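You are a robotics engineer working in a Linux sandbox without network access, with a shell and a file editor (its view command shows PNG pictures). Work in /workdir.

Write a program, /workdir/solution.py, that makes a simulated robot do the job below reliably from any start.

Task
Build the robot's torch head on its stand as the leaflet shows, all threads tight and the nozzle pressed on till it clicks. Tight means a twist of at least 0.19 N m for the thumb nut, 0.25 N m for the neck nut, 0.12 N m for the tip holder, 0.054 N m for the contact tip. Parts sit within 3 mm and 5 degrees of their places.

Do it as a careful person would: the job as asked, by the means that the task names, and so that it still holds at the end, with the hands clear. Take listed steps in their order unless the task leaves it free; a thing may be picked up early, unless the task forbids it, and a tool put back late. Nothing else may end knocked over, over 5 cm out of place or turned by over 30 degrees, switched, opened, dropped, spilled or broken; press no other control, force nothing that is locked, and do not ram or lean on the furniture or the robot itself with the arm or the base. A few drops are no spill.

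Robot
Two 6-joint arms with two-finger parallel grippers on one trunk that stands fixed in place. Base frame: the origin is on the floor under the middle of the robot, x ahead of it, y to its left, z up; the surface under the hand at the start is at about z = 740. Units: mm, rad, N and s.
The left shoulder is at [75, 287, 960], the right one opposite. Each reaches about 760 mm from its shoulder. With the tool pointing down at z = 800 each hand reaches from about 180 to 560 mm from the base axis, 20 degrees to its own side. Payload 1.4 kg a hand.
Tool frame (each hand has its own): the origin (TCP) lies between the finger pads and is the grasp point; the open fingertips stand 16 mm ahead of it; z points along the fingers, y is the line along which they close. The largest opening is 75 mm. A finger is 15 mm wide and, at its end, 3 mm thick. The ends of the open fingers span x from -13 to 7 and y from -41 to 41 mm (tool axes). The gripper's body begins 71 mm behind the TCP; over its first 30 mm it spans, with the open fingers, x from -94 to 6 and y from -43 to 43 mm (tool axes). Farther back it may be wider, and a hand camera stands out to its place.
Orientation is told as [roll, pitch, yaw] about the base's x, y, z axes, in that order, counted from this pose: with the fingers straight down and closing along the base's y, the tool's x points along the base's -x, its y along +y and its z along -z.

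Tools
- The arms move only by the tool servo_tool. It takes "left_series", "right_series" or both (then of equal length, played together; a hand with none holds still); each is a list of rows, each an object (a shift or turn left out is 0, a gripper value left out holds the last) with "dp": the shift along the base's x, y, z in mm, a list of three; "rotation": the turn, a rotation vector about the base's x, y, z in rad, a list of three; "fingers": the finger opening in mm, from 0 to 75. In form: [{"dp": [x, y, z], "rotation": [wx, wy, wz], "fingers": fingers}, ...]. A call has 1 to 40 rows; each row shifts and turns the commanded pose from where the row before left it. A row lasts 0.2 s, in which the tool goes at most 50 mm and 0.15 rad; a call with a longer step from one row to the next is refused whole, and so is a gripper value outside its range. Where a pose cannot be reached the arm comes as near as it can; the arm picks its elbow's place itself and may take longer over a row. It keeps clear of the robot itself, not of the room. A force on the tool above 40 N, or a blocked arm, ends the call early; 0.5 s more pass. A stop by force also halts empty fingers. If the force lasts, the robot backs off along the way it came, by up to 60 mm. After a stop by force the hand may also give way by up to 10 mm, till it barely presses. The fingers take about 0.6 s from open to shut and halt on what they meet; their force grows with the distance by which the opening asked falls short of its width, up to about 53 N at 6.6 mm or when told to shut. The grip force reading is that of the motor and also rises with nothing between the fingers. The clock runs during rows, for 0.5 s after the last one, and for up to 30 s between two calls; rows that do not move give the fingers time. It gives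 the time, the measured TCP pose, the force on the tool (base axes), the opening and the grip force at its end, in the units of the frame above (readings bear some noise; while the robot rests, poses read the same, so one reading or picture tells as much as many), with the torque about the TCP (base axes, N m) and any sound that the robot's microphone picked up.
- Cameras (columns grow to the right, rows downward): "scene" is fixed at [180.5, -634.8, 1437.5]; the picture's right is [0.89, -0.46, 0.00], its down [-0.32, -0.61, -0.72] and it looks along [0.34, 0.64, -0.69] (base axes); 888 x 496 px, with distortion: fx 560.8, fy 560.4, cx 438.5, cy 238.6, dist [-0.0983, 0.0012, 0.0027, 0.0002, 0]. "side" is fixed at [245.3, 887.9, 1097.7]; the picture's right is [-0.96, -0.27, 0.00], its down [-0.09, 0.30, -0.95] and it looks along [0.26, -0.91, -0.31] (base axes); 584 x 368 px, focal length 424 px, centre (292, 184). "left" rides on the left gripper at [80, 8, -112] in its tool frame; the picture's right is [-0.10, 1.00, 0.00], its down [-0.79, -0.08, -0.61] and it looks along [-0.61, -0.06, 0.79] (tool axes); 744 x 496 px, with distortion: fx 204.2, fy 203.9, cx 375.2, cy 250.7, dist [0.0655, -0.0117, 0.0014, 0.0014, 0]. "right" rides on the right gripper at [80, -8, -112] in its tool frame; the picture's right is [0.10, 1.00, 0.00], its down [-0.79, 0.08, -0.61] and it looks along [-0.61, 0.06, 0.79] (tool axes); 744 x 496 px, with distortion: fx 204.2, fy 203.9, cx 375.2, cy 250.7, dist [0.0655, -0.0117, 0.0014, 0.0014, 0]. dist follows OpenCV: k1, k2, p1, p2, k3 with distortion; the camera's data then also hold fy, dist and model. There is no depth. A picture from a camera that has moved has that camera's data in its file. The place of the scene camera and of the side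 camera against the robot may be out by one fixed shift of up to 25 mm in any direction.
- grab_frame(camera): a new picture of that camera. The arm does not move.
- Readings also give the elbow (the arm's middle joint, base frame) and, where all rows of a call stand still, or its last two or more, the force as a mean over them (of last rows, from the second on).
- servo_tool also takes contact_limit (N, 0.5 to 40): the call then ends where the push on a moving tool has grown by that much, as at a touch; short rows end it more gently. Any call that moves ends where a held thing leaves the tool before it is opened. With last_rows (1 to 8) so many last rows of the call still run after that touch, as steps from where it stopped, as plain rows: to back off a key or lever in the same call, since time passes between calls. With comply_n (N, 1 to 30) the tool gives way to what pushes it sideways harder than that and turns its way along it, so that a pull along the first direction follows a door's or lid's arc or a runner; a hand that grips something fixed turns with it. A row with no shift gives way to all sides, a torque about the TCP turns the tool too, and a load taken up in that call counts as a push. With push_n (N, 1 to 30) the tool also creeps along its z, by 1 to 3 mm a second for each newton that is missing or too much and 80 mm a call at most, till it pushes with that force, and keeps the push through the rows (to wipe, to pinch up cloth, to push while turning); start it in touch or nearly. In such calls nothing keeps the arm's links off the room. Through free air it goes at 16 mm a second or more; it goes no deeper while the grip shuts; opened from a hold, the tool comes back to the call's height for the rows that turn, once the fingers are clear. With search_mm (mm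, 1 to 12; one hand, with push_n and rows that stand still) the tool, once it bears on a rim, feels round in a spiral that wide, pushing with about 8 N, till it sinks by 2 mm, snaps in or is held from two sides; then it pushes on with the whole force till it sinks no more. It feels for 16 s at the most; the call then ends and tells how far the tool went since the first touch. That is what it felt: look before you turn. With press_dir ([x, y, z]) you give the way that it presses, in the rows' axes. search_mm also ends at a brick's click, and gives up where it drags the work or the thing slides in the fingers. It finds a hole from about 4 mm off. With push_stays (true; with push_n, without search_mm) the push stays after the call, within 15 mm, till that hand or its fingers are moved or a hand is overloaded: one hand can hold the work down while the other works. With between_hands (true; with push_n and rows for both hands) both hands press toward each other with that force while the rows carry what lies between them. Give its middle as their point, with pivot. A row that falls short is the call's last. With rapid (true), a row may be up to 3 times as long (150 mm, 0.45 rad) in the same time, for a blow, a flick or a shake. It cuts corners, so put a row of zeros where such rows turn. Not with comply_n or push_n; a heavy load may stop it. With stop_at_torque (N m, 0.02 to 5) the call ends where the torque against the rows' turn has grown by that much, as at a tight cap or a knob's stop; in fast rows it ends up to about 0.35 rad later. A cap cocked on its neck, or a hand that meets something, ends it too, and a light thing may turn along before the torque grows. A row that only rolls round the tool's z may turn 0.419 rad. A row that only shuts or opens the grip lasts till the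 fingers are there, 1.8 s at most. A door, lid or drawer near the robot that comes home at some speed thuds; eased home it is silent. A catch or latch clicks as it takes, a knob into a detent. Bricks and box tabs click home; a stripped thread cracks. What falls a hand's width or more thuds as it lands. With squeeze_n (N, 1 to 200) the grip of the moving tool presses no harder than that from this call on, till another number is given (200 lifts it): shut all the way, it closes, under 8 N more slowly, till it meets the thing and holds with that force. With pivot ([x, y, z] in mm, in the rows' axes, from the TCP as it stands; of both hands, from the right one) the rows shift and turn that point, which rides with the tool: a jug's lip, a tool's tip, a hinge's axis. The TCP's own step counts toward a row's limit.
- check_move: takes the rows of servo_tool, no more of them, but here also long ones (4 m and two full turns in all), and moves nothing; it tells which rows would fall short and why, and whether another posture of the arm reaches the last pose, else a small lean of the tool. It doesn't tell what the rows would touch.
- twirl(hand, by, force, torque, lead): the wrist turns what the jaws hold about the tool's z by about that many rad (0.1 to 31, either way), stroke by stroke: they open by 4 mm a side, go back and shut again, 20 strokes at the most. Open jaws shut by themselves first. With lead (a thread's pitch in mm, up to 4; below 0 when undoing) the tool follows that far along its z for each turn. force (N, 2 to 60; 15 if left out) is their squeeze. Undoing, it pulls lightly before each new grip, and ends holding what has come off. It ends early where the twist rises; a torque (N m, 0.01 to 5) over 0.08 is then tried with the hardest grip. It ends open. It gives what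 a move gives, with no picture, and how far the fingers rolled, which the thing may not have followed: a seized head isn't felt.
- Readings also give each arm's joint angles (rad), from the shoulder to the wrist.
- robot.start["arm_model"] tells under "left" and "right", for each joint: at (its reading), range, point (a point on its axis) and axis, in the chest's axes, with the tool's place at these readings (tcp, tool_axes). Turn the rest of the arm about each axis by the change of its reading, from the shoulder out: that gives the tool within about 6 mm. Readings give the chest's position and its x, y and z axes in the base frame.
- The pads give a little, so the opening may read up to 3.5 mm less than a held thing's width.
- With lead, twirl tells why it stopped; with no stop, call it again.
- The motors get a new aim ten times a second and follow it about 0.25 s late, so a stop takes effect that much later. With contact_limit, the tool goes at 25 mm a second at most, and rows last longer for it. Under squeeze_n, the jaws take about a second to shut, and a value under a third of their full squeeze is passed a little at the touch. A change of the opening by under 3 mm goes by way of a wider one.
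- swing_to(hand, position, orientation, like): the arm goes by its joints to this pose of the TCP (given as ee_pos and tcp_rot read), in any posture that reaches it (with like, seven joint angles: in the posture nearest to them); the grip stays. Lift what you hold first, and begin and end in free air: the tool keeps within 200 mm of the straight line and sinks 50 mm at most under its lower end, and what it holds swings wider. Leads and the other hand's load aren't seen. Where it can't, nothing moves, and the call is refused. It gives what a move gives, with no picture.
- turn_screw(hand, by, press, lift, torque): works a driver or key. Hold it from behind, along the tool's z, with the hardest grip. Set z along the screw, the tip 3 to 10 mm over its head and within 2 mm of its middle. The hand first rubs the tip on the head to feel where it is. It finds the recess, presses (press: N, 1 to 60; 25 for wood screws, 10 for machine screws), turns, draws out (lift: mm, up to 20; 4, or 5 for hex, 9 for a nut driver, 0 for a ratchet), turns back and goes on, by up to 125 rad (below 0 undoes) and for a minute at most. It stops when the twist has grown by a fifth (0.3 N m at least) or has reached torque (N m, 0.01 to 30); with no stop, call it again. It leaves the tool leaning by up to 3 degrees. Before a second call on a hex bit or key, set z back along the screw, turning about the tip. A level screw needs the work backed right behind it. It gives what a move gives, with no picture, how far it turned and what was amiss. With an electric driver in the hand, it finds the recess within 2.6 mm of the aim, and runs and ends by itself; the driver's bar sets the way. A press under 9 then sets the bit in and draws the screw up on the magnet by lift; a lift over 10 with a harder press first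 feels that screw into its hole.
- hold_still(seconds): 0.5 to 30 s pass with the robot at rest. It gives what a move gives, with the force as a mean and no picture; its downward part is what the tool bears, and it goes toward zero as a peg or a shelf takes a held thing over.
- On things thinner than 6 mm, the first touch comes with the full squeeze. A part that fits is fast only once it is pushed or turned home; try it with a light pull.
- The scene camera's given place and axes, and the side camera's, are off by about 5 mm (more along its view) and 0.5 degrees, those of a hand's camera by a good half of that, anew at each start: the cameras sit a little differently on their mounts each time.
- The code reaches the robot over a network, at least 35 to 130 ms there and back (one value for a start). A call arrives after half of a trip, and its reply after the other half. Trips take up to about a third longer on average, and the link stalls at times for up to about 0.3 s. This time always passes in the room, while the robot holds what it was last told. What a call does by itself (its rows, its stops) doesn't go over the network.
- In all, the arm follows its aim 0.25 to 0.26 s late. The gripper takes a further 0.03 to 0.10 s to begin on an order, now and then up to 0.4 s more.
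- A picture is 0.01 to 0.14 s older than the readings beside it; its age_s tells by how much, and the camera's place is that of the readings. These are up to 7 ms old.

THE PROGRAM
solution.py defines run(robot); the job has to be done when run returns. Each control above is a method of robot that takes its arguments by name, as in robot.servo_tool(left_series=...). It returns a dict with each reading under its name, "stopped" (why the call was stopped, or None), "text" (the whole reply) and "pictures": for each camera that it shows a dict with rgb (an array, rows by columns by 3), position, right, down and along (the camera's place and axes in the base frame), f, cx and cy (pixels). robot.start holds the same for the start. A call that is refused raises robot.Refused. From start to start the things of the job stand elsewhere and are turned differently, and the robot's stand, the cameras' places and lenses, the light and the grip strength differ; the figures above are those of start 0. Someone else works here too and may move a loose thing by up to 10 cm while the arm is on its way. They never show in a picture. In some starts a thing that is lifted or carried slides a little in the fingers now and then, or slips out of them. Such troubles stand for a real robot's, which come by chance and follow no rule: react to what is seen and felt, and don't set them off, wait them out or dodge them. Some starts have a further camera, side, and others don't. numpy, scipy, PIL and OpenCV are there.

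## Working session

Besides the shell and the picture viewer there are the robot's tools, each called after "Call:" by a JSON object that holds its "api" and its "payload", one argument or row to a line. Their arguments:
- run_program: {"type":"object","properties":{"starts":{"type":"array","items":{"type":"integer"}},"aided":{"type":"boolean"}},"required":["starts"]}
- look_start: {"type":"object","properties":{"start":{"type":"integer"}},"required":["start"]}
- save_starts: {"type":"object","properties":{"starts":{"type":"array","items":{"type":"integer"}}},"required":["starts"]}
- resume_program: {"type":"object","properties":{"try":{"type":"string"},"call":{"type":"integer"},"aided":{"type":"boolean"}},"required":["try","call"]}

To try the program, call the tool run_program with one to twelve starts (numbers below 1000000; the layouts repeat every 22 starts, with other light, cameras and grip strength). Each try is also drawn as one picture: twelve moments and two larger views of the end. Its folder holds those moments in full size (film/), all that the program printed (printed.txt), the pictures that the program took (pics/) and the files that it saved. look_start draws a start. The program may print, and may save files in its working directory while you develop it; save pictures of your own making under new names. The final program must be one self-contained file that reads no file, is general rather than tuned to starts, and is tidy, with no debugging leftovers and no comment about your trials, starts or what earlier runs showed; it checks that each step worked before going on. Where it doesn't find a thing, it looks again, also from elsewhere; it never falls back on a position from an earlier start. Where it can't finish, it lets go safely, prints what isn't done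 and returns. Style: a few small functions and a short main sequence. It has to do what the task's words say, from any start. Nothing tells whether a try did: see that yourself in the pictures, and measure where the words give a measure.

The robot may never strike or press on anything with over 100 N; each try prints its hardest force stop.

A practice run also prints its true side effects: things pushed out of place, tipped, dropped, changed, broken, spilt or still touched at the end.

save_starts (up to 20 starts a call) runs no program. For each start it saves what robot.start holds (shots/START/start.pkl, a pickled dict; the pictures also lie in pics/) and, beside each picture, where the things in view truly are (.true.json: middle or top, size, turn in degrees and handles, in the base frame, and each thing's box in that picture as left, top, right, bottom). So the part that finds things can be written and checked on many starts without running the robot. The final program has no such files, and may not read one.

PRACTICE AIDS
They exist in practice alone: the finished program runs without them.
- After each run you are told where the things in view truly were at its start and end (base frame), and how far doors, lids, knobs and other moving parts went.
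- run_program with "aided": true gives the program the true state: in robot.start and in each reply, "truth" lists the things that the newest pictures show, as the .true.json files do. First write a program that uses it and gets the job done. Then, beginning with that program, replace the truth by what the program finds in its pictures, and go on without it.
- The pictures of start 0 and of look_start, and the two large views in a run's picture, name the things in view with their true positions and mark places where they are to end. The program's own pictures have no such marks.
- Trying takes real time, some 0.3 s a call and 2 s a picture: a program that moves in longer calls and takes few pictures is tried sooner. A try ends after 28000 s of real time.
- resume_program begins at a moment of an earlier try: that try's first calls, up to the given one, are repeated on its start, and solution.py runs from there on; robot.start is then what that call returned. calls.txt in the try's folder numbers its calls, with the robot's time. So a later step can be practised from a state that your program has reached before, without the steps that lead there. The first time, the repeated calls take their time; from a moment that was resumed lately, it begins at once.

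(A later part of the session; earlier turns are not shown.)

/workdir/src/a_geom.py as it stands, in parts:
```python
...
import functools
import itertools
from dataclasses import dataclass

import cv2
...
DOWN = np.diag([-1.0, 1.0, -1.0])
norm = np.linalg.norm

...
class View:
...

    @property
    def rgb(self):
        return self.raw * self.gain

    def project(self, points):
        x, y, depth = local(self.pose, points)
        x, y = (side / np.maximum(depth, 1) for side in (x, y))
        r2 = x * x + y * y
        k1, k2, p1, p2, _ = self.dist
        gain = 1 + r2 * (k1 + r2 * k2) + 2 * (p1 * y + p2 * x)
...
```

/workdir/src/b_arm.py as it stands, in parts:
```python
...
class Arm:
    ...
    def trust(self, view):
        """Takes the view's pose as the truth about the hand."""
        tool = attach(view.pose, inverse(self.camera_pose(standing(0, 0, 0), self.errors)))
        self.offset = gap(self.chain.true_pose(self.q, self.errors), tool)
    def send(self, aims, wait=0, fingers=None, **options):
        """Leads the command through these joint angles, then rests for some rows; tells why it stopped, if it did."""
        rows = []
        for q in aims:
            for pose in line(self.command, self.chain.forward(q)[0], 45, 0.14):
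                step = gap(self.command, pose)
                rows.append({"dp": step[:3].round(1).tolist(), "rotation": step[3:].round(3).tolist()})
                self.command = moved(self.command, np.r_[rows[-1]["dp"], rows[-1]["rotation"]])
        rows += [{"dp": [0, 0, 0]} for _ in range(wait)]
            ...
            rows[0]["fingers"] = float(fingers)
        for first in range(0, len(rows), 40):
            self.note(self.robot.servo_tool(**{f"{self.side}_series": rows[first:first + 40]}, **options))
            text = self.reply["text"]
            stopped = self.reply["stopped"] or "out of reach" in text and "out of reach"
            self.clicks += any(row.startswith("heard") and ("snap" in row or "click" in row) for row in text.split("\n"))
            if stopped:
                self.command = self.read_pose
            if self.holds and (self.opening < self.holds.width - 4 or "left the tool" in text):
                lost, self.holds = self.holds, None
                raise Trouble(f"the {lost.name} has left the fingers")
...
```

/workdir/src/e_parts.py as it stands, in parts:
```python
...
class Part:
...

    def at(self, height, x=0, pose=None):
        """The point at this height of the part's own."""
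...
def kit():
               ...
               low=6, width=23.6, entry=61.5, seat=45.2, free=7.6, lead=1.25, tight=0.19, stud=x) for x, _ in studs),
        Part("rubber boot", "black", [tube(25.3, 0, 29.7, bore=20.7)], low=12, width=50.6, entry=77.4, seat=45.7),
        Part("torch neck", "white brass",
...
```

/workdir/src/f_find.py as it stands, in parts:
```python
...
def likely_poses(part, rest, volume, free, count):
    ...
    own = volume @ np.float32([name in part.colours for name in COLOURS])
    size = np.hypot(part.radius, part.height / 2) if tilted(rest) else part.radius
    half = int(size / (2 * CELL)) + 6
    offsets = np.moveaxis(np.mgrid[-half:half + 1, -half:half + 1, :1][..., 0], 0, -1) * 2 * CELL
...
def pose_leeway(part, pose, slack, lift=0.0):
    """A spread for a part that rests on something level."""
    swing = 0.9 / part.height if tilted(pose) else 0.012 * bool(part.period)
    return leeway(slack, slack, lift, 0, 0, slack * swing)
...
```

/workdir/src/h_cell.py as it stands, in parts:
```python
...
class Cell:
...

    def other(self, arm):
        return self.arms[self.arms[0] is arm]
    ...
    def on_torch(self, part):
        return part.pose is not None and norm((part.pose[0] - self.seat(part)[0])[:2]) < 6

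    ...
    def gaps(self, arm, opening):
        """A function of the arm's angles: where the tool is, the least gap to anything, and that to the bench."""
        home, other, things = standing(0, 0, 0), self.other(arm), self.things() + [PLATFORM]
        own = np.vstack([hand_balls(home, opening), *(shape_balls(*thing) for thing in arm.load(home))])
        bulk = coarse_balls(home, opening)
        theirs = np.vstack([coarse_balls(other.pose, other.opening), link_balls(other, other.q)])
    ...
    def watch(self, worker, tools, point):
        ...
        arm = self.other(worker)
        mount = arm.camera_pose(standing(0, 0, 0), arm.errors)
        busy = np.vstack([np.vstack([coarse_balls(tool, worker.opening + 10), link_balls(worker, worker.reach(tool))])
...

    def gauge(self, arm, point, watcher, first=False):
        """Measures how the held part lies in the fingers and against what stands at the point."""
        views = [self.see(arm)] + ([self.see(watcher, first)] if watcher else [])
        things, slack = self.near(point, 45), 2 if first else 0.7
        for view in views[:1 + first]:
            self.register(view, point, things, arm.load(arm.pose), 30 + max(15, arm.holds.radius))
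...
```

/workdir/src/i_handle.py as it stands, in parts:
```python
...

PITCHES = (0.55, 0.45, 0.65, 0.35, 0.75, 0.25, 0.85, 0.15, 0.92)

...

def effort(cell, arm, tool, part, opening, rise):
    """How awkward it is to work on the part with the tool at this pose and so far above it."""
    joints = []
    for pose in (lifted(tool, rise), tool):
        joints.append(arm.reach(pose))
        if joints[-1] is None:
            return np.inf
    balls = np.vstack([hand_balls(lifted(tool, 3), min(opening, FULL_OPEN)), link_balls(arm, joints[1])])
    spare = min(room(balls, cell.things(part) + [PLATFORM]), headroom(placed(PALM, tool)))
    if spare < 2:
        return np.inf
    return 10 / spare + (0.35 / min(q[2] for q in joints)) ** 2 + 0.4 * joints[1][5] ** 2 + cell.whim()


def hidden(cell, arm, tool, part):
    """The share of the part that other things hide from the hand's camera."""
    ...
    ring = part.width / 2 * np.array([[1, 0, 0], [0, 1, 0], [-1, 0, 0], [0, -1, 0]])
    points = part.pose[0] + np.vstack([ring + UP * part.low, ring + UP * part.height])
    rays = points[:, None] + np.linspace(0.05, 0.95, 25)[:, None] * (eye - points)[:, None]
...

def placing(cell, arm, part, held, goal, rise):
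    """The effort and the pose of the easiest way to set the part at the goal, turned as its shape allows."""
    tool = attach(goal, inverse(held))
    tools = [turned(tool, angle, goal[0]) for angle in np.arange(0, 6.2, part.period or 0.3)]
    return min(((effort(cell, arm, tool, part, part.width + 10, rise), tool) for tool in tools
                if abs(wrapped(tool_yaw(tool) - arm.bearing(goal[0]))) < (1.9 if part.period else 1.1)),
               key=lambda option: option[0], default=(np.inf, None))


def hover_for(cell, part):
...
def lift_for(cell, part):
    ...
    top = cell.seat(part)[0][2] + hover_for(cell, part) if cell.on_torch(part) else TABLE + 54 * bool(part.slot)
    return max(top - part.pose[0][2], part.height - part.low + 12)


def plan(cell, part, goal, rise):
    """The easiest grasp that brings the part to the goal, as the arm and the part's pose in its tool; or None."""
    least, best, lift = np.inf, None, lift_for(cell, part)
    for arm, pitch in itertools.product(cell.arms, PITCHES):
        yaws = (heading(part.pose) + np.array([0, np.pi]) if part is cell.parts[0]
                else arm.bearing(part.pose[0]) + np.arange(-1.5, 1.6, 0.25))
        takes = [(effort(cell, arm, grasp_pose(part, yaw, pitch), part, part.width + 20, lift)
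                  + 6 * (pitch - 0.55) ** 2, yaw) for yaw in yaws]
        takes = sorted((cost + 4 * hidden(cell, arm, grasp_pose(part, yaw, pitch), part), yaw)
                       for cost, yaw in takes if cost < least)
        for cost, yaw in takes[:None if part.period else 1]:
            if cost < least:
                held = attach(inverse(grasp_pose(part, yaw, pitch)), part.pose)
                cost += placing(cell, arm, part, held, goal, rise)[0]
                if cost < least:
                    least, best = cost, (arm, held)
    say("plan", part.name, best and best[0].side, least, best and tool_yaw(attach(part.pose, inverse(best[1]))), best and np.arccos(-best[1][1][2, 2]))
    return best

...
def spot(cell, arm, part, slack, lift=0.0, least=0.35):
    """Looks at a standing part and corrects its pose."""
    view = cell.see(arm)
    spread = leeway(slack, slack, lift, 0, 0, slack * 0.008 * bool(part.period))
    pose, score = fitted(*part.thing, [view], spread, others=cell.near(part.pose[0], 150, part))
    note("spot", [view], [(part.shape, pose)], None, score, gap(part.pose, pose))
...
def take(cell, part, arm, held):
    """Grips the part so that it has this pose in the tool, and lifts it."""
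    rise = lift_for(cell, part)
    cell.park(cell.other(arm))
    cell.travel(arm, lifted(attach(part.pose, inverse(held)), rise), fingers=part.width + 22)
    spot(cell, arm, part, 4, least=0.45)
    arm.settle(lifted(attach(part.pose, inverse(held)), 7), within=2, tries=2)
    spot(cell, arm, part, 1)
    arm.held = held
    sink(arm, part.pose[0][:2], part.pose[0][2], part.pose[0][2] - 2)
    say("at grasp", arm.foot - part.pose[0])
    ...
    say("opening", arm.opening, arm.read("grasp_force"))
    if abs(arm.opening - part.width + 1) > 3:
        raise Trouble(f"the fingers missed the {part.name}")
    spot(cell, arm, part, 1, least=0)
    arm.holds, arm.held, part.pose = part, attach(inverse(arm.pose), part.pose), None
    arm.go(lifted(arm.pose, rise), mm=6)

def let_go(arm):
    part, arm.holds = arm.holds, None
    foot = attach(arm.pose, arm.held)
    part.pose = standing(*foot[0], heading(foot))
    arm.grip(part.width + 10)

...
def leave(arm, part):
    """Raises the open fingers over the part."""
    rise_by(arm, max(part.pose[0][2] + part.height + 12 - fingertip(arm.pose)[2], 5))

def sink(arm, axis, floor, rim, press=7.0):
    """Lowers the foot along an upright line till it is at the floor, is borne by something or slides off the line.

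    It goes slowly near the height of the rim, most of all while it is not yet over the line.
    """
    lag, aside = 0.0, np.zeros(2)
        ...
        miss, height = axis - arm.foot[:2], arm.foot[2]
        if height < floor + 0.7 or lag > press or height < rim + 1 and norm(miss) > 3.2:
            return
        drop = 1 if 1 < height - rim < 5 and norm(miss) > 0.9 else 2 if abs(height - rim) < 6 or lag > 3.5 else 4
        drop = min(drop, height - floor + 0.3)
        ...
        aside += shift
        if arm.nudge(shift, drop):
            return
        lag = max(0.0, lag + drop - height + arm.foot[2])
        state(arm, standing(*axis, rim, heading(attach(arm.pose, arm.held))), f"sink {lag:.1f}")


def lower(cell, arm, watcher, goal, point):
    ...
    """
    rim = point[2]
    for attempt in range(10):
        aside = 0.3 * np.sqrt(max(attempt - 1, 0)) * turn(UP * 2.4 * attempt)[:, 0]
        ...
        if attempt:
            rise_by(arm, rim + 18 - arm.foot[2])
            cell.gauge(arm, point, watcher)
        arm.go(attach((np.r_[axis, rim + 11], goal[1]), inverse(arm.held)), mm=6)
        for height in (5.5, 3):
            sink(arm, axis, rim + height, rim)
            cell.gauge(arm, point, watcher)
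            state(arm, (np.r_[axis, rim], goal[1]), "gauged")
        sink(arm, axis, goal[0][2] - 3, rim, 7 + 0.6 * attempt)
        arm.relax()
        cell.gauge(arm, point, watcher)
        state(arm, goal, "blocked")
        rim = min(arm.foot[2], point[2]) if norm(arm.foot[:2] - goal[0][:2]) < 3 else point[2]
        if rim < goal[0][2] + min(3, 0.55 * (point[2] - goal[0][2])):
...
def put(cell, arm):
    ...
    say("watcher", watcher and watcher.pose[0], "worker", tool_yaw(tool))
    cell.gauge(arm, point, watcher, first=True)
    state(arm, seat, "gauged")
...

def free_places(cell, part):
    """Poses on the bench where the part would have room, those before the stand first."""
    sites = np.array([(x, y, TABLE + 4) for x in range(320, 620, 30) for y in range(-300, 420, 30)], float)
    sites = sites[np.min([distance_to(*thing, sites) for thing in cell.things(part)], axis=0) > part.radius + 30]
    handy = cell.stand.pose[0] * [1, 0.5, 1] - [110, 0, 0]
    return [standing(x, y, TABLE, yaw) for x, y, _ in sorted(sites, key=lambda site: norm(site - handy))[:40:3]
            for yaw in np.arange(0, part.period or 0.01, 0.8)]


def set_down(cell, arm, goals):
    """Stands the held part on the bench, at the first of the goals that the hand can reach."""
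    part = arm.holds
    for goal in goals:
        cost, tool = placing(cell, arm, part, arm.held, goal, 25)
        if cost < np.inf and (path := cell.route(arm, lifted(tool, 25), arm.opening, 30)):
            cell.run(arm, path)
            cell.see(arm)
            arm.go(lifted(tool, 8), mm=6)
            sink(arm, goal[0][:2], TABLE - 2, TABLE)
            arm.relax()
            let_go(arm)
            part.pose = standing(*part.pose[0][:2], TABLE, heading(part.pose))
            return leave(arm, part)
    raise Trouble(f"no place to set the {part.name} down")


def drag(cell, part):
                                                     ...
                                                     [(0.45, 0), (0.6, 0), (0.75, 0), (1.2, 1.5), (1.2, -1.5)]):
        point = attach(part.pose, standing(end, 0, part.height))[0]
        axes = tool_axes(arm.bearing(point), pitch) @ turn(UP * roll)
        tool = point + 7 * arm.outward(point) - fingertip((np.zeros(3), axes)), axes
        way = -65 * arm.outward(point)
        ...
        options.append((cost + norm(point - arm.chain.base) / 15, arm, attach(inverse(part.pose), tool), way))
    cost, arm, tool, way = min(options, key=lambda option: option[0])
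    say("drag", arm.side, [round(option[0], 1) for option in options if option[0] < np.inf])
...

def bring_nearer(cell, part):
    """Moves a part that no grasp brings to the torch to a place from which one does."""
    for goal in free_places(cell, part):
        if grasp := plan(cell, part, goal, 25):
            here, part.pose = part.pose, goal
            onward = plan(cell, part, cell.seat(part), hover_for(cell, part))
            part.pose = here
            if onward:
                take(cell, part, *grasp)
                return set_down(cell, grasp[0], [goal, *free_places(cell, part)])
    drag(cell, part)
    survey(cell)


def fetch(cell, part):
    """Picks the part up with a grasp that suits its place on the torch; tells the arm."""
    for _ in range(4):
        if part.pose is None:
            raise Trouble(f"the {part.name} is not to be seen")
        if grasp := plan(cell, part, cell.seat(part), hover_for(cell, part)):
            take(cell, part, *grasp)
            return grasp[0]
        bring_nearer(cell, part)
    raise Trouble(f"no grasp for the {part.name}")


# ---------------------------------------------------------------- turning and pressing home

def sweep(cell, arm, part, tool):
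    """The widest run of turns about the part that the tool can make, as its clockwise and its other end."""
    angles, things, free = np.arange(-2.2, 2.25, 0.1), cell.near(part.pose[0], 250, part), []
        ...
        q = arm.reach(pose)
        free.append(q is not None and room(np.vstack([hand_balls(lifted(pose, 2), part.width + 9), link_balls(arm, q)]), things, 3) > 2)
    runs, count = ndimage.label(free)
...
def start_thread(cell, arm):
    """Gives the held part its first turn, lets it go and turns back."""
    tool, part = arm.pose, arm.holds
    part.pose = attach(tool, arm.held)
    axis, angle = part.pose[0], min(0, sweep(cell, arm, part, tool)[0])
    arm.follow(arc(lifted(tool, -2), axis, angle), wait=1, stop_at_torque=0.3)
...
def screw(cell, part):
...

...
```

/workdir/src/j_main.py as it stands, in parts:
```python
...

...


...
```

```bash
cd /workdir && cat > /tmp/e1.py <<'EOF'
exec(open('ed.py').read())
# ---- j_main
sub('j_main.py',"(q := arm.reach(pose, 0)) is not None and cell.gaps","(q := arm.reach(pose, 0.5)) is not None and cell.gaps")
fn('j_main.py','guesses_for','''
def guesses_for(cell, part, volume):
    """Where the part may be: in its slot in the rack, upright on the bench, on the torch, or on its side."""
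    if part.slot and cell.rack.pose is not None:
        yield from (attach(cell.rack.pose, standing(way * part.slot[0], 0, part.slot[1])) for way in (1, -1))
    free = np.min([distance_to(*thing, SITES + 4 * UP) for thing in cell.things() + [PLATFORM]], axis=0) > 5
    yield from likely_poses(part, HOME, volume, free, 8)
    if part is cell.next_part and cell.stand.done:
        yield from (lifted(cell.seat(part), z) for z in np.arange(0, part.entry - part.seat + 3, 4))
    for rest in part.rests():
        yield from likely_poses(part, rest, volume, free, 2)


def find_all(cell, views):
    """Finds every thing that is not yet on the torch or in a hand; the one being worked on is sought most closely."""
    volume, handled = colour_volume(views), cell.next_part if cell.stand.done else None
    cell.leaflet.pose = leaflet_pose(volume)
    before = {part: [] if part.pose is None else [part.pose] for part in cell.all[1:]
              if not part.done and part not in (arm.holds for arm in cell.arms)}
    for part in before:
        part.pose = None
    for part in before:
        if part is not handled:
            part.pose = confirm(part, before[part], views, cell.things(), 0.55)
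    for part in sorted(before, key=lambda part: (part is handled, -part.radius)):
        if part.pose is None:
            guesses = itertools.chain(before[part], guesses_for(cell, part, volume))
            part.pose = confirm(part, guesses, views, cell.things(), 1 if part is handled else 0.55)
    cell.stand.done = cell.stand.pose is not None
''')
fn('j_main.py','survey','''
def survey(cell):
    """Looks over the bench; the first time, the arms are measured against it too."""
    views = look_round(cell, cell.dice.uniform(-8, 8) * cell.daring)
    if cell.bench is None:
        views = calibrate(cell.arms, views)
        cell.bench = Bench(views)
    note("survey", views, [])
    find_all(cell, views)
''')
sub('j_main.py','''abs(miss[2]) > 2.5:''','''abs(miss[2]) > 3.5:''')
sub('j_main.py','''    if not part.period:
        part.pose = standing(*seat[0][:2], part.pose[0][2])
    part.done = True''','''    part.pose, part.done = lifted(part.pose, -miss[2]) if part.period else seat, True''')
sub('j_main.py','''        except Trouble as trouble:
            print(f"{part.name}: {trouble}")
            say("TROUBLE", trouble)''','''        except Exception as trouble:
            print(f"{part.name}: {trouble}")
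            say("TROUBLE", trouble if isinstance(trouble, Trouble) else traceback.format_exc())''')
sub('j_main.py','''        except Trouble as trouble:
            print(trouble)''','''        except Exception as trouble:
            print(trouble)''')
sub('j_main.py','''    if arm or not cell.on_torch(part) or''','''    if arm or not cell.on_torch(part) or''')
# ---- small things elsewhere
sub('a_geom.py','''norm = np.linalg.norm''','''HOME = np.zeros(3), np.eye(3)
norm = np.linalg.norm''')
sub('b_arm.py','inverse(self.camera_pose(standing(0, 0, 0), self.errors))','inverse(self.camera_pose(HOME, self.errors))')
sub('b_arm.py','''        rows = []
        for q in aims:
            for pose in line(self.command, self.chain.forward(q)[0], 45, 0.14):
                step = gap(self.command, pose)
                rows.append({"dp": step[:3].round(1).tolist(), "rotation": step[3:].round(3).tolist()})
                self.command = moved(self.command, np.r_[rows[-1]["dp"], rows[-1]["rotation"]])''','''        rows, command = [], self.command
        for q in aims:
            for pose in line(command, self.chain.forward(q)[0], 45, 0.14):
                step = gap(command, pose)
                rows.append({"dp": step[:3].round(1).tolist(), "rotation": step[3:].round(3).tolist()})
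                command = moved(command, np.r_[rows[-1]["dp"], rows[-1]["rotation"]])''')
sub('b_arm.py','''            self.clicks += any(row.startswith("heard") and ("snap" in row or "click" in row) for row in text.split("\\n"))
            if stopped:
                self.command = self.read_pose
''','''            self.clicks += any(row.startswith("heard") and ("snap" in row or "click" in row) for row in text.split("\\n"))
            self.command = self.read_pose if stopped else command
''')
sub('h_cell.py','''    def other(self, arm):''','''    @property
    def next_part(self):
        return next(part for part in self.parts if not part.done)

    @property
    def clicks(self):
        return sum(arm.clicks for arm in self.arms)

    def other(self, arm):''')
sub('h_cell.py','''        home, other, things = standing(0, 0, 0), self.other(arm), self.things() + [PLATFORM]
        own = np.vstack([hand_balls(home, opening), *(shape_balls(*thing) for thing in arm.load(home))])
        bulk = coarse_balls(home, opening)''','''        other, things = self.other(arm), self.things() + [PLATFORM]
        own = np.vstack([hand_balls(HOME, opening), *(shape_balls(*thing) for thing in arm.load(HOME))])
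        bulk = coarse_balls(HOME, opening)''')
sub('h_cell.py','arm.camera_pose(standing(0, 0, 0), arm.errors)','arm.camera_pose(HOME, arm.errors)')
sub('h_cell.py','''        return part.pose is not None and norm((part.pose[0] - self.seat(part)[0])[:2]) < 6''','''        return part.pose is not None and not tilted(part.pose) and norm((part.pose[0] - self.seat(part)[0])[:2]) < 6''')
sub('e_parts.py','entry=77.4, seat=45.7)','entry=77.4, seat=46.1)')
# ---- i_handle
sub('i_handle.py','0.85, 0.15, 0.92)','0.85, 0.15, 0.92, 0.97)')
sub('i_handle.py','''def effort(cell''','''def grasps(cell, arm, part):
    """Poses of the tool for taking the part, in groups of one lean against it."""
    if tilted(part.pose):
        for pitch, way in itertools.product(np.arange(0.65, 2.6, 0.08), (1, -1)):
            tool = attach(part.pose, grip_pose(UP * part.low, -way * np.pi / 2, way * pitch))
            yield [lifted(tool, max(0, TABLE + 1.5 - fingertip(tool)[2]))]
    else:
        yaws = (heading(part.pose) + np.array([0, np.pi]) if part is cell.parts[0]
                else arm.bearing(part.pose[0]) + np.arange(-1.5, 1.6, 0.25))
        yield from ([grasp_pose(part, yaw, pitch) for yaw in yaws] for pitch in PITCHES)


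def effort(cell''')
fn('i_handle.py','effort','''
def effort(cell, arm, tool, part, opening, rise):
    """How awkward it is to work on the part with the tool at this pose and so far above it."""
    joints, pitch = [], tool_pitch(tool)
    for pose in (lifted(tool, rise), tool):
        joints.append(arm.reach(pose))
        if joints[-1] is None or abs(pitch) > 1.35:
            return np.inf
    balls = np.vstack([hand_balls(lifted(tool, 3), min(opening, FULL_OPEN)), link_balls(arm, joints[1])])
    spare = min(room(balls, cell.things(part) + [PLATFORM]), headroom(placed(PALM, tool)))
    if min(spare, headroom(balls)) < 2:
        return np.inf
    stretch, lean = 0.35 / min(q[2] for q in joints), max(pitch, 0.15) - 0.55
    return 10 / spare + stretch ** 2 + 3 * lean ** 2 + 0.4 * joints[1][5] ** 2 + cell.whim()
''')
sub('i_handle.py','np.vstack([ring + UP * part.low, ring + UP * part.height])','np.vstack([ring + UP * part.low, ring + UP * part.height]) @ part.pose[1].T')
fn('i_handle.py','placing','''
def placing(cell, arm, part, held, goal, rise):
    """The effort and the pose of the easiest way to set the part at the goal, turned as its shape allows."""
    tool, period = attach(goal, inverse(held)), 2 * np.pi if tilted(goal) else part.period
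    tools = [turned(tool, angle, goal[0]) for angle in np.arange(0, 6.2, period or 0.3)]
    return min(((effort(cell, arm, tool, part, part.width + 10, rise), tool) for tool in tools
                if abs(wrapped(tool_yaw(tool) - arm.bearing(goal[0]))) < (1.9 if period else 1.1)),
               key=first, default=(np.inf, None))
''')
sub('a_geom.py','''norm = np.linalg.norm''','''norm, first = np.linalg.norm, operator.itemgetter(0)''')
sub('a_geom.py','''import itertools
''','''import itertools
import operator
''')
sub('b_arm.py','''        for first in range(0, len(rows), 40):
            self.note(self.robot.servo_tool(**{f"{self.side}_series": rows[first:first + 40]}, **options))''','''        for done in range(0, len(rows), 40):
            self.note(self.robot.servo_tool(**{f"{self.side}_series": rows[done:done + 40]}, **options))''')
sub('i_handle.py','''    return max(top - part.pose[0][2], part.height - part.low + 12)''','''    return 2 * part.radius + 15 if tilted(part.pose) else max(top - part.pose[0][2], part.height - part.low + 12)''')
fn('i_handle.py','plan','''
def plan(cell, part, goal, rise):
    """The easiest grasp that brings the part to the goal: its effort, the arm, and the part's pose in the tool."""
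    best, lift = (np.inf, None, None), lift_for(cell, part)
    for arm in cell.arms:
        for tools in grasps(cell, arm, part):
            takes = [(effort(cell, arm, tool, part, part.width + 20, lift), tool) for tool in tools]
            takes = [(cost + 4 * hidden(cell, arm, tool, part), tool) for cost, tool in takes if cost < best[0]]
            for cost, tool in sorted(takes, key=first)[:None if part.period else 1]:
                if cost < best[0]:
                    held = attach(inverse(tool), part.pose)
                    best = min(best, (cost + placing(cell, arm, part, held, goal, rise)[0], arm, held), key=first)
    return best


def plan_to_seat(cell, part):
    return plan(cell, part, cell.seat(part), hover_for(cell, part))
''')
sub('i_handle.py','''    """Looks at a standing part and corrects its pose."""
    view = cell.see(arm)
    spread = leeway(slack, slack, lift, 0, 0, slack * 0.008 * bool(part.period))
''','''    """Looks at a resting part and corrects its pose."""
    view, spread = cell.see(arm), pose_leeway(part, part.pose, slack, lift)
''')
sub('f_find.py','0.012 * bool(part.period)','0.01 * bool(part.period)')
sub('i_handle.py','''    rise = lift_for(cell, part)
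    cell.park(cell.other(arm))''','''    rise = lift_for(cell, part)
    say("take", part.name, arm.side, tool_yaw(attach(part.pose, inverse(held))), tool_pitch(attach(part.pose, inverse(held))), tool_pitch(inverse(held)))
    cell.park(cell.other(arm))''')
sub('i_handle.py','''    if abs(arm.opening - part.width + 1) > 3:
        raise Trouble(f"the fingers missed the {part.name}")
    spot(cell, arm, part, 1, least=0)
''','''    if not part.width - 4 < arm.opening < (2 * part.radius if tilted(part.pose) else part.width) + 2:
        raise Trouble(f"the fingers missed the {part.name}")
    spot(cell, arm, part, 1, least=0)
    if tilted(part.pose):
        part.pose = turned(part.pose, tool_yaw(arm.pose) - tool_yaw(attach(part.pose, inverse(held))), part.at(part.low))
''')
sub('i_handle.py','max(part.pose[0][2] + part.height + 12 - fingertip(arm.pose)[2], 5)','max(part.top + 12 - fingertip(arm.pose)[2], 5)')
sub('i_handle.py','''    """Lowers the foot along an upright line till it is at the floor, is borne by something or slides off the line.

    It goes slowly near the height of the rim, most of all while it is not yet over the line.
''','''    """Lowers the foot along an upright line till it is at the floor, is borne by something or slides off the line.

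    It goes slowly near the height of the rim, most of all while it is not yet over the line. Tells whether it got down.
''')
sub('i_handle.py','''norm(miss) > 3.2:
            return
''','''norm(miss) > 3.2:
            break
''')
sub('i_handle.py','''        if arm.nudge(shift, drop):
            return
''','''        if arm.nudge(shift, drop):
            break
''')
sub('i_handle.py','''f"sink {lag:.1f}")
''','''f"sink {lag:.1f}")
    return arm.foot[2] < floor + 0.7
''')
sub('i_handle.py','''    rim = point[2]
    for attempt''','''    rim, start = point[2], max(point[2] + 11, arm.foot[2] - 11)
    for attempt''')
sub('i_handle.py','''            rise_by(arm, rim + 18 - arm.foot[2])
            cell.gauge(arm, point, watcher)
        arm.go(attach((np.r_[axis, rim + 11], goal[1]), inverse(arm.held)), mm=6)
        for height in (5.5, 3):
            sink(arm, axis, rim + height, rim)
            cell.gauge(arm, point, watcher)
            state(arm, (np.r_[axis, rim], goal[1]), "gauged")
        sink(arm, axis, goal[0][2] - 3, rim, 7 + 0.6 * attempt)
''','''            rise_by(arm, rim + 14 - arm.foot[2])
            cell.gauge(arm, point, watcher)
        arm.go(attach((np.r_[axis, rim + 9 if attempt else start], goal[1]), inverse(arm.held)), mm=6)
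        for height in (5.5, 3):
            if not sink(arm, axis, rim + height, rim):
                break
            cell.gauge(arm, point, watcher)
            state(arm, (np.r_[axis, rim], goal[1]), "gauged")
        else:
            sink(arm, axis, goal[0][2] - 3, rim, 7 + 0.6 * attempt)
''')
sub('i_handle.py','''        rim = min(arm.foot[2], point[2]) if norm(arm.foot[:2] - goal[0][:2]) < 3 else point[2]''','''        rim = arm.foot[2] if norm(arm.foot[:2] - goal[0][:2]) < 3 else max(arm.foot[2], point[2])''')
sub('i_handle.py','''    cell.park(cell.other(arm))
    if part.lead:
        start_thread(cell, arm)
    else:
        let_go(arm)
    part.pose = np.r_[seat[0][:2], part.pose[0][2]], part.pose[1]
''','''    cell.park(cell.other(arm))
    part.pose = standing(*seat[0][:2], arm.foot[2], heading(attach(arm.pose, arm.held)))
    if part.lead:
        start_thread(cell, arm)
    else:
        let_go(arm)
''')
fn('i_handle.py','let_go','''
def let_go(arm):
    part, arm.holds = arm.holds, None
    arm.grip(part.width + 10)
''')
sub('i_handle.py','''    tool, part = arm.pose, arm.holds
    part.pose = attach(tool, arm.held)
    axis, angle = part.pose[0], min(0, sweep(cell, arm, part, tool)[0])
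''','''    tool, axis = arm.pose, arm.foot
    clockwise, other = sweep(cell, arm, arm.holds, tool)
    angle = min(0, clockwise) if other > -0.25 else 0
''')
fn('i_handle.py','free_places','''
def free_places(cell, part):
    """Poses on the bench where the part would have room: upright before the stand, then on its side before an arm."""
    sites = np.array([(x, y, TABLE + 4) for x in range(290, 620, 30) for y in range(-300, 420, 30)], float)
    spare = np.min([distance_to(*thing, sites) for thing in cell.things(part) + [PLATFORM]], axis=0)
    for rest in [HOME, *(part.rests() if part.pose is None or tilted(part.pose) else [])]:
        handy = [(340, 190), (340, -190)] if tilted(rest) else [cell.stand.pose[0][:2] * [1, 0.5] - [110, 0]]
        roomy = sites[spare > part.size(rest) + 30, :2]
        for x, y in roomy[cdist(roomy, handy).min(1).argsort()[:40:3]]:
            for yaw in np.arange(0, 6.2 if tilted(rest) else part.period or 0.01, 0.78):
                yield attach(standing(x, y, TABLE, yaw), rest)
''')
sub('e_parts.py','''    def at(self''','''    def size(self, pose):
        """The radius of the room that it takes up on the bench."""
        return np.hypot(self.radius, self.height / 2) if tilted(pose) else self.radius

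    def at(self''')
sub('f_find.py','''    size = np.hypot(part.radius, part.height / 2) if tilted(rest) else part.radius
''','''    size = part.size(rest)
''')
fn('i_handle.py','set_down','''
def set_down(cell, arm, goals):
    """Sets the held part on the bench, at the first of the goals that the hand can reach."""
    part = arm.holds
    for goal in goals:
        cost, tool = placing(cell, arm, part, arm.held, lifted(goal, 4), 21)
        if cost < np.inf and (path := cell.route(arm, lifted(tool, 21), arm.opening, 30)):
            cell.run(arm, path)
            cell.see(arm)
            arm.go(lifted(tool, 4), mm=6)
            sink(arm, goal[0][:2], goal[0][2] - 2, goal[0][2])
            arm.relax()
            part.pose = np.r_[arm.foot[:2], goal[0][2]], attach(tool, arm.held)[1]
            let_go(arm)
            return leave(arm, part)
    raise Trouble(f"no place to set the {part.name} down")
''')
sub('i_handle.py','''        point = attach(part.pose, standing(end, 0, part.height))[0]
''','''        point = np.r_[part.at(part.height / 2, end)[:2], part.top]
''')
sub('i_handle.py','''        tool = point + 7 * arm.outward(point)''','''        tool = point + (2 if tilted(part.pose) else 7) * arm.outward(point)''')
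sub('i_handle.py','''    cost, arm, tool, way = min(options, key=lambda option: option[0])''','''    cost, arm, tool, way = min(options, key=first)''')
fn('i_handle.py','bring_nearer','''
def bring_nearer(cell, part):
    """Moves a part that no grasp brings to the torch to a place from which one does."""
    here, best = part.pose, (np.inf, None, None, None)
    for goal in [goal for goal in free_places(cell, part) if tilted(goal) or not part.slot]:
        part.pose = goal
        onward, part.pose = plan_to_seat(cell, part)[0], here
        if onward < best[0]:
            cost, arm, held = plan(cell, part, goal, 25)
            best = min(best, (onward + cost, arm, held, goal), key=first)
    _, arm, held, goal = best
    say("nearer", best[0], goal and goal[0])
    if arm:
        take(cell, part, arm, held)
        set_down(cell, arm, [goal, *free_places(cell, part)])
    else:
        drag(cell, part)
        survey(cell)


def find_roll(cell, arm):
    """Finds how the square end of the held part is turned about the part's axis."""
    view, shape, pose = cell.see(arm), arm.holds.shape, attach(arm.pose, arm.held)
    rolls = [standing(0, 0, 0, angle) for angle in np.arange(0, arm.holds.period, 0.05)]
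    scores = [fitted(shape[:1], attach(pose, roll), [view], leeway(0.5, 0.5, 0.5), others=[(shape[1:], pose)])[1] for roll in rolls]
    say("roll", np.round(scores, 2))
    arm.held = attach(arm.held, rolls[ndimage.gaussian_filter1d(scores, 1, mode="wrap").argmax()])
''')
fn('i_handle.py','fetch','''
def fetch(cell, part):
    """Picks the part up with a grasp that suits its place on the torch; tells the arm."""
    for _ in range(5):
        if part.pose is None:
            raise Trouble(f"the {part.name} is not to be seen")
        (cost, arm, held), lay = plan_to_seat(cell, part), tilted(part.pose)
        say("plan", cost)
        if arm:
            take(cell, part, arm, held)
            if lay and part.period:
                find_roll(cell, arm)
            return arm
        bring_nearer(cell, part)
    raise Trouble(f"no grasp for the {part.name}")
''')
sub('i_handle.py','''        free.append(q is not None and room(np.vstack([hand_balls(lifted(pose, 2), part.width + 9), link_balls(arm, q)]), things, 3) > 2)''','''        free.append(q is not None and q[2] > 0.45
                    and room(np.vstack([hand_balls(lifted(pose, 2), part.width + 11), link_balls(arm, q)]), things, 3) > 2)''')
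sub('i_handle.py','''    spot(cell, arm, part, 0, 2.5)''','''    spot(cell, arm, part, 0 if part.lead else 1, 2.5)''')
sub('i_handle.py','''    arm.grip(0, squeeze=part.squeeze)
''','''    arm.grip(0, squeeze=part.squeeze)
    if abs(arm.opening - part.width) > 4.5:
        raise Trouble(f"the fingers missed the {part.name}")
''')
sub('i_handle.py','''        last, first = arm.bearing(seat) + sweep(cell, arm, part, grasp_pose(part, arm.bearing(seat), pitch))
        if arm.reach(lifted(grasp_pose(part, (first + last) / 2, pitch), part.height - part.low + 10)) is not None:
            options.append((first - last - 0.5 * abs(pitch - 0.55) - 0.2 * cell.whim(), arm, pitch, (first + last) / 2, first - last))''','''        yaws = arm.bearing(seat) + sweep(cell, arm, part, grasp_pose(part, arm.bearing(seat), pitch))
        above = lifted(grasp_pose(part, yaws.mean(), pitch), part.height - part.low + 10)
        if np.ptp(yaws) > 0.45 and arm.reach(above) is not None:
            options.append((np.ptp(yaws) - 0.5 * abs(pitch - 0.55) - 0.2 * cell.whim(), arm, pitch, yaws.mean(), np.ptp(yaws)))''')
sub('i_handle.py','''max(options, key=lambda option: option[0])
    say("screw"''','''max(options, key=first)
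    say("screw"''')
sub('i_handle.py','if heights[-1] > 1.8:','if heights[-1] > 2:')
fn('i_handle.py','press','''
def press(cell, part):
    """Grips the part, with the fingers as steep as they reach, and presses it down till it clicks or is borne."""
    seat, rise = cell.seat(part)[0], part.height - part.low + 10
    options = [(effort(cell, arm, grasp_pose(part, arm.bearing(seat), pitch), part, part.width + 16, rise) + 10 * pitch, arm, pitch)
               for arm, pitch in itertools.product(cell.arms, PITCHES)]
    _, arm, pitch = min(options, key=first)
    close_in(cell, arm, part, arm.bearing(seat), pitch)
    if part.pose[0][2] > seat[2] + 2 or part.free and not cell.clicks:
        arm.grip(0)
        clicks, before = cell.clicks, arm.pose[0]
        for _ in range(14):
            if arm.nudge((0, 0), 2.5) or cell.clicks > clicks or arm.read("wrist_force")[2] > 32:
                break
            say("press", pitch, arm.pose[0] - before, arm.read("wrist_force"))
        arm.relax()
        arm.grip(part.width + 10)
    leave(arm, part)
    if part.free and not cell.clicks:
        raise Trouble(f"the {part.name} has not clicked")
    part.pose = seat, part.pose[1]
    return arm
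''')
sub('h_cell.py','def gauge(self, arm, point, watcher, first=False):','def gauge(self, arm, point, watcher, anew=False):')
sub('h_cell.py','self.see(watcher, first)]','self.see(watcher, anew)]')
sub('h_cell.py','2 if first else 0.7','2 if anew else 0.7')
sub('h_cell.py','views[:1 + first]','views[:1 + anew]')
sub('i_handle.py','watcher, first=True)','watcher, anew=True)')
EOF
cp -r src /tmp/src_pre && python3 /tmp/e1.py && ./mk.sh && echo OK; cat dry.py off.py; nproc; free -g
```

```text
OK
"""kinematic dry run of the planner: dry.py layouts..."""
exec(open('off.py').read())
INFO=[]
def say(*a):
    if os.environ.get('V'): print('   ',*[round(float(x),2) if isinstance(x,(float,np.floating)) else x for x in a])
    if a[0]=='watcher' and a[1] is None: INFO.append('nowatch')
    if a[0]=='plan' and a[3]>8: INFO.append(f'{a[1][-6:]}:{a[3]:.0f}')
    if a[0]=='screw' and a[4]<1.5: INFO.append(f'sweep{a[4]:.1f}')
def note(*a,**k): pass
def state(*a): pass
def extra(r): return []
ROWS=[0]
def send(s,aims,wait=0,fingers=None,**k):
    if len(aims): s.q=aims[-1]
    ROWS[0]+=len(aims)+wait
    if fingers is not None: s.reply=dict(s.reply); s.reply[s.side+'_opening']=fingers if fingers else s.W
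Arm.W=0; Arm.send=send; STICKING*=0; Arm.settle=lambda s,g,**k:s.go(g); Arm.nudge=lambda *a:'x'
def spot(cell,arm,part,*a,**k): arm.W=part.width-1
Cell.gauge=lambda *a,**k:0.6; Cell.see=lambda *a:None
def lower(cell,arm,watcher,goal,*a,**k): arm.go(attach(goal,inverse(arm.held)))
def measure(cell,arm,part,l): part.pose=cell.seat(part); arm.W=part.width-1; return 0
def stroke(*a): return True
def sink(arm,axis,floor,*a): arm.go(lifted(arm.pose,floor+(2 if floor<740 else 0)-arm.foot[2]))
def survey(C): raise Trouble("dragged")
LEAF={0:(714,-71,0),1:(643,102,.16),2:(710,10,.07),3:(688,6,.17),4:(678,-11,.07),5:(703,27,.05),6:(704,-35,0),7:(696,106,-.1),8:(709,2,.03),9:(690,157,-.07),10:(671,22,.02),11:(716,31,.28),14:(680,0,-.05),16:(715,-130,-.03),19:(680,40,-.07)}
def cell_for(s):
    C=load('/workdir/runs/043_start46/st_0.pkl')['cell']; C.leaflet,C.stand,C.rack,*C.parts=C.all=kit(); C.dice=np.random.default_rng(0); C.daring=0
    for a in C.arms: a.clicks=0
    for t in truth(s):
        if t['name'] in SHAPES and t['name']!='leaflet':
            part=[p for p in C.parts if p.name==t['name'] and p.pose is None][0]
            part.pose=standing(*t['centre'][:2],t['foot_top_z'][0],np.radians(t['yaw']))
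    n=C.parts[5].pose[0]
    for k,d in((C.stand,[-80,155]),(C.rack,[0,-60])): k.pose=standing(*(n[:2]+d),740,-np.pi/2)
    if C.parts[7].pose is None: C.parts[7].pose=standing(*C.rack.pose[0][:2],744)
    x,y,a=LEAF.get(s,(690,n[1]+120,0)); C.leaflet.pose=standing(x,y,740,a); C.stand.done=True
    return C
if __name__=='__main__':
  for s in map(int,sys.argv[1:]):
    C=cell_for(s); t=time.time(); ROWS[0]=0; INFO.clear()
    for part in C.parts:
        try: fit_part(C,part)
        except Trouble as e:
            INFO.append(f'{part.name}: {e}'); part.pose=C.seat(part); part.done=True
            for a in C.arms: a.holds=a.held=None; a.q=a.reach((np.array([230.0,530*a.sign,990]),tool_axes(0.9*a.sign,0.1)))
    print(s,round(time.time()-t),ROWS[0],*[k for k,_ in itertools.groupby(INFO)],sep=' | ',flush=True)
import glob
for f in sorted(glob.glob('/workdir/src/[a-y]_*.py'))+['/workdir/src/dev.py']: exec(compile(open(f).read(),f,'exec'))
class Fake:
    def __init__(s,log): s.start=log[0][2]
    def grab_frame(s,camera): return s.cur
def views_of(run,arms=None):
    log=pickle.load(open(f'/workdir/runs/{run}/log.pkl','rb')); fk=Fake(log)
    if arms is None: arms=[Arm(fk,s) for s in('left','right')]
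    for a in arms: a.robot=fk
    V=[]
    for n,k,r in log[1:]:
        if n=='grab_frame':
            if k['camera'] in('left','right'): fk.cur=r; V.append(arms[k['camera']=='right'].look())
        elif 'left_ee_pos' in r:
            for a in arms: a.note(r)
    return arms,V
def tile(ims,f='/workdir/v/a.png',w=1900):
    ims=[np.clip(i if i.ndim==3 else np.dstack([i]*3),0,255).astype(np.uint8) for i in ims]
    rows=[[]]
    for i in ims:
        if rows[-1] and sum(j.shape[1] for j in rows[-1])+i.shape[1]>w: rows.append([])
        rows[-1].append(i)
    R=[np.hstack([np.pad(i,((0,max(j.shape[0] for j in r)-i.shape[0]),(0,0),(0,0))) for i in r]) for r in rows]
    cv2.imwrite(f,np.vstack([np.pad(r,((0,0),(0,max(j.shape[1] for j in R)-r.shape[1]),(0,0))) for r in R])[...,::-1])
def grid(v,o,e1,e2,r1,r2,S=8,gam=0.6,step=5):
    u,w=np.meshgrid(np.arange(r1[0],r1[1],1/S),np.arange(r2[1],r2[0],-1/S))
    m=v.project(np.array(o,float)+u[...,None]*np.array(e1)+w[...,None]*np.array(e2)).astype(np.float32)
    im=cv2.remap((255*(v.rgb/255).clip(0,1)**gam).astype(np.uint8),m[...,0],m[...,1],cv2.INTER_LANCZOS4)
    for a in range(int(np.ceil(r1[0]/step))*step,int(r1[1]),step):
        for b in range(int(np.ceil(r2[0]/step))*step,int(r2[1]),step):
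            big=a%(2*step)==0 and b%(2*step)==0
            cv2.circle(im,(int((a-r1[0])*S),int((r2[1]-b)*S)),1,(0,255,255) if big else (255,0,255),-1)
            if a==int(np.ceil(r1[0]/step))*step and b%(2*step)==0: cv2.putText(im,str(b),(0,int((r2[1]-b)*S)),0,0.4,(255,255,255),1)
            if b==int(np.ceil(r2[0]/step))*step and a%(2*step)==0: cv2.putText(im,str(a),(int((a-r1[0])*S)-8,im.shape[0]-3),0,0.35,(255,255,255),1)
    return im
def side(v,xy,r1,r2,**k):
    d=np.r_[xy,0]-v.pose[0]; e=np.array([d[1],-d[0],0])/np.hypot(d[0],d[1]); return grid(v,np.r_[xy,0],e,UP,r1,r2,**k)
def top(v,o,r,**k): return grid(v,o,[0,-1.,0],[1.,0,0],(-r[0],r[0]),(-r[1],r[1]),**k)
import json
def truth(s):
    T={}
    for c in('scene','left','right','side'):
        f=f'/workdir/shots/{s%22}/pics/000_{c}.true.json'
        if os.path.exists(f):
            for t in json.load(open(f))['things']: T[(t['name'],tuple(t['centre']))]=t
    return list(T.values())
def overlay(v,things,size=420,pad=6,gam=0.6,others=(),draw=True,within=None):
    px=v.project(visible_edges(things,v,others,within)[0])
    if len(px)==0: return np.zeros((size,size,3))
    c=(px.max(0)+px.min(0))/2; r=(px.max(0)-px.min(0)).max()/2+pad; S=size/(2*r)
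    M=np.array([[S,0,-S*(c[0]-r)],[0,S,-S*(c[1]-r)]])
    im=cv2.warpAffine((255*(v.rgb/255).clip(0,1)**gam).astype(np.uint8),M,(size,size),flags=cv2.INTER_CUBIC)
    if draw:
        for p in px@M[:,:2].T+M[:,2]: cv2.circle(im,(int(p[0]*16),int(p[1]*16)),14,(0,255,255),-1,cv2.LINE_AA,4)
    return im[::-1,::-1]
def good_views(V,p,n=3):
    o=[]
    for v in V:
        u=v.project(p[None]+[0,0,15.])[0]
        if 30<u[0]<714 and 20<u[1]<(205 if 190<u[0]<555 else 470): o.append((norm(v.pose[0]-p),v))
    return [v for d,v in sorted(o,key=lambda t:t[0])[:n]]
View.hands=[]; View.slopes=None

SHAPES={p.name:p.shape for p in kit()}
def unpack(v):
    v.raw=cv2.imdecode(v.jpg,1); v.gain=np.ones(3,np.float32); balance(v); return v
2
               total        used        free      shared  buff/cache   available
Mem:               3           0           3           0           0           3
Swap:              0           0           0
```

```bash
cd /workdir && python3 - <<'EOF'
s=open('dry.py').read()
s=s.replace("if a[0]=='plan' and a[3]>8: INFO.append(f'{a[1][-6:]}:{a[3]:.0f}')","if a[0]=='plan' and a[1]>8: INFO.append(f'{CUR[0][-6:]}:{a[1]:.0f}')")
s=s.replace("INFO=[]\n","INFO=[]; CUR=['']\n").replace("a.clicks=0","a.clicks=1").replace("        try: fit_part(C,part)","        CUR[0]=part.name\n        try: fit_part(C,part)")
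s=s.replace("def spot(cell,arm,part,*a,**k): arm.W=part.width-1","def spot(cell,arm,part,*a,**k): arm.W=part.width-1\ndef find_roll(*a): pass")
open('dry.py','w').write(s)
EOF
(timeout 560 python3 dry.py 0 1 2 3 4 5 6 7 8 9 10 > /tmp/d1.txt 2>&1 & timeout 560 python3 dry.py 11 12 13 14 15 16 17 18 19 20 21 > /tmp/d2.txt 2>&1; wait); cat /tmp/d1.txt /tmp/d2.txt
```

```text
0 | 32 | 5055
1 | 29 | 4531
2 | 34 | 4835
3 | 30 | 5010
4 | 24 | 4668
5 | 27 | 4798
6 | 35 | 4962
7 | 30 | 4606
8 | 28 | 4979
9 | 39 | 4311 | mb nut:inf | thumb nut: dragged
10 | 30 | 4951
11 | 37 | 4972
12 | 34 | 5160
13 | 33 | 4965
14 | 33 | 4934 |  plate:inf | insulating plate: dragged
15 | 25 | 4353
16 | 27 | 4327
17 | 39 | 4389 |  plate:inf | insulating plate: dragged
18 | 32 | 4725
19 | 26 | 5012
20 | 53 | 3854 |  plate:inf | insulating plate: dragged | mb nut:inf | thumb nut: dragged
21 | 26 | 4820
```

```bash
cd /workdir && cat show.py lg.sh; ls runs/046_start97 runs/046_start104; grep -n "survey\|TROUBLE\|drag\|PART" runs/046_start97/log.txt | tail -30;  grep -n "survey\|TROUBLE\|drag\|PART" runs/046_start104/log.txt | tail -30; cat runs/046_start97/printed.txt
```

```text
exec(open('off.py').read())
S=loads(glob.glob(f'runs/*{sys.argv[1]}/shots.pkl')[-1]); ims=[]
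sel=[i for a in sys.argv[2:] for i in (range(int(a.split('-')[0]),int(a.split('-')[1])+1) if '-' in a else [int(a)])] or range(len(S))
n=len(sel); size=470 if n<=12 else 380 if n<=20 else 270
for i in list(sel)[:49]:
    tag,v,things,within=S[i]; unpack(v)
    im=overlay(v,things,size,pad=10,draw=not os.environ.get('RAW'),within=within) if things and not os.environ.get('FULL') else cv2.resize(255*(v.rgb[::-1,::-1]/255).clip(0,1)**0.6,(size*4//3,size*8//9))
    im=np.ascontiguousarray(im.clip(0,255)).astype(np.uint8); cv2.putText(im,f'{i} {v.side[0]} {tag}',(5,18),0,0.55,(255,255,0),2); ims.append(im)
tile(ims)
#!/bin/bash
# lg.sh RUNDIR-suffix [from-call] [to-call]
f=$(ls -d /workdir/runs/*$1 | tail -1)
awk -v a=${2:-0} -v b=${3:-99999} '$1>=a && $1<=b' $f/log.txt | sed 's/  */ /g; s/\[ /[/g; s/ \]/]/g' | cut -c1-150
runs/046_start104:
calls.txt
film
film.png
log.txt
pics
printed.txt
shots.pkl
solution.py
st_1.pkl
st_2.pkl
st_3.pkl

runs/046_start97:
calls.txt
film
film.png
log.txt
pics
printed.txt
shots.pkl
solution.py
st_1.pkl
st_2.pkl
st_3.pkl
st_4.pkl
1:    0     0 PART insulating plate
17:   48   206 #0 survey 0 [0. 0. 0.] [0. 0. 0.] [(0.0,), (0.0,)]
58:   99   324 PART torch body
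98:  149   426 PART thumb nut
168:  302   716 PART thumb nut
184:  302   717 drag left [np.float64(63.1), np.float64(63.4)]
188:  311   730 dragged [-61.07 -23.72 -10.59] [ 4.3  1.8 -3.1]
200:  353   822 #75 survey 0 [0. 0. 0.] [0. 0. 0.] [(0.85,), (0.88,)]
216:  353   822 drag left [np.float64(61.9), np.float64(62.2)]
220:  362   845 dragged [-55.35 -21.47   4.73] [ 6.3  1.5 -2.1]
232:  404   928 #97 survey 0 [0. 0. 0.] [0. 0. 0.] [(0.85,), (0.88,)]
411:  629  1224 TROUBLE the thumb nut does not go on
607:  872  1524 TROUBLE the thumb nut does not go on
608:  879  1540 TROUBLE no place to set the thumb nut down
807: 1122  1793 TROUBLE the thumb nut does not go on
808: 1129  1809 TROUBLE no place to set the thumb nut down
959: 1324  2074 TROUBLE the thumb nut does not go on
1:    0     0 PART insulating plate
17:   47   238 #0 survey 0 [0. 0. 0.] [0. 0. 0.] [(0.0,), (0.0,)]
64:  106   343 PART torch body
104:  155   424 PART thumb nut
107:  159   432 TROUBLE the thumb nut is not where it was
120:  203   516 #45 survey 0 [0. 0. 0.] [0. 0. 0.] [(0.94,), (0.89,)]
153:  252   599 TROUBLE the thumb nut is not where it was
167:  297   683 #76 survey 0 [0. 0. 0.] [0. 0. 0.] [(0.94,), (0.89,)]
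183:  297   683 drag left [np.float64(67.0), np.float64(67.0)]
187:  307   703 dragged [-63.82   9.64 -10.25] [ 3.5  0.2 -3. ]
205:  347   789 #97 survey 0 [0. 0. 0.] [0. 0. 0.] [(0.93,), (0.89,)]
221:  347   793 drag left []
222:  347   793 TROUBLE the thumb nut is out of reach
240:  392   878 #116 survey 0 [0. 0. 0.] [0. 0. 0.] [(0.93,), (0.89,)]
246:  410   908 TROUBLE the thumb nut is not on the torch
264:  455   998 #138 survey 0 [0. 0. 0.] [0. 0. 0.] [(0.94,), (0.89,)]
270:  473  1028 TROUBLE the thumb nut is not on the torch
289:  518  1107 #160 survey 0 [0. 0. 0.] [0. 0. 0.] [(0.94,), (0.89,)]
295:  535  1138 TROUBLE the thumb nut is not on the torch
thumb nut: the thumb nut does not go on
thumb nut: the thumb nut does not go on
thumb nut: no place to set the thumb nut down
thumb nut: the thumb nut does not go on
thumb nut: no place to set the thumb nut down
thumb nut: the thumb nut does not go on
no place to set the thumb nut down
NOT DONE ['thumb nut', 'rubber boot', 'torch neck', 'neck nut', 'wire liner', 'insulator sleeve', 'tip holder', 'gas diffuser', 'contact tip', 'gas nozzle']  1324  2074 state 4 calls 1324 cpu 192 MB 252
```

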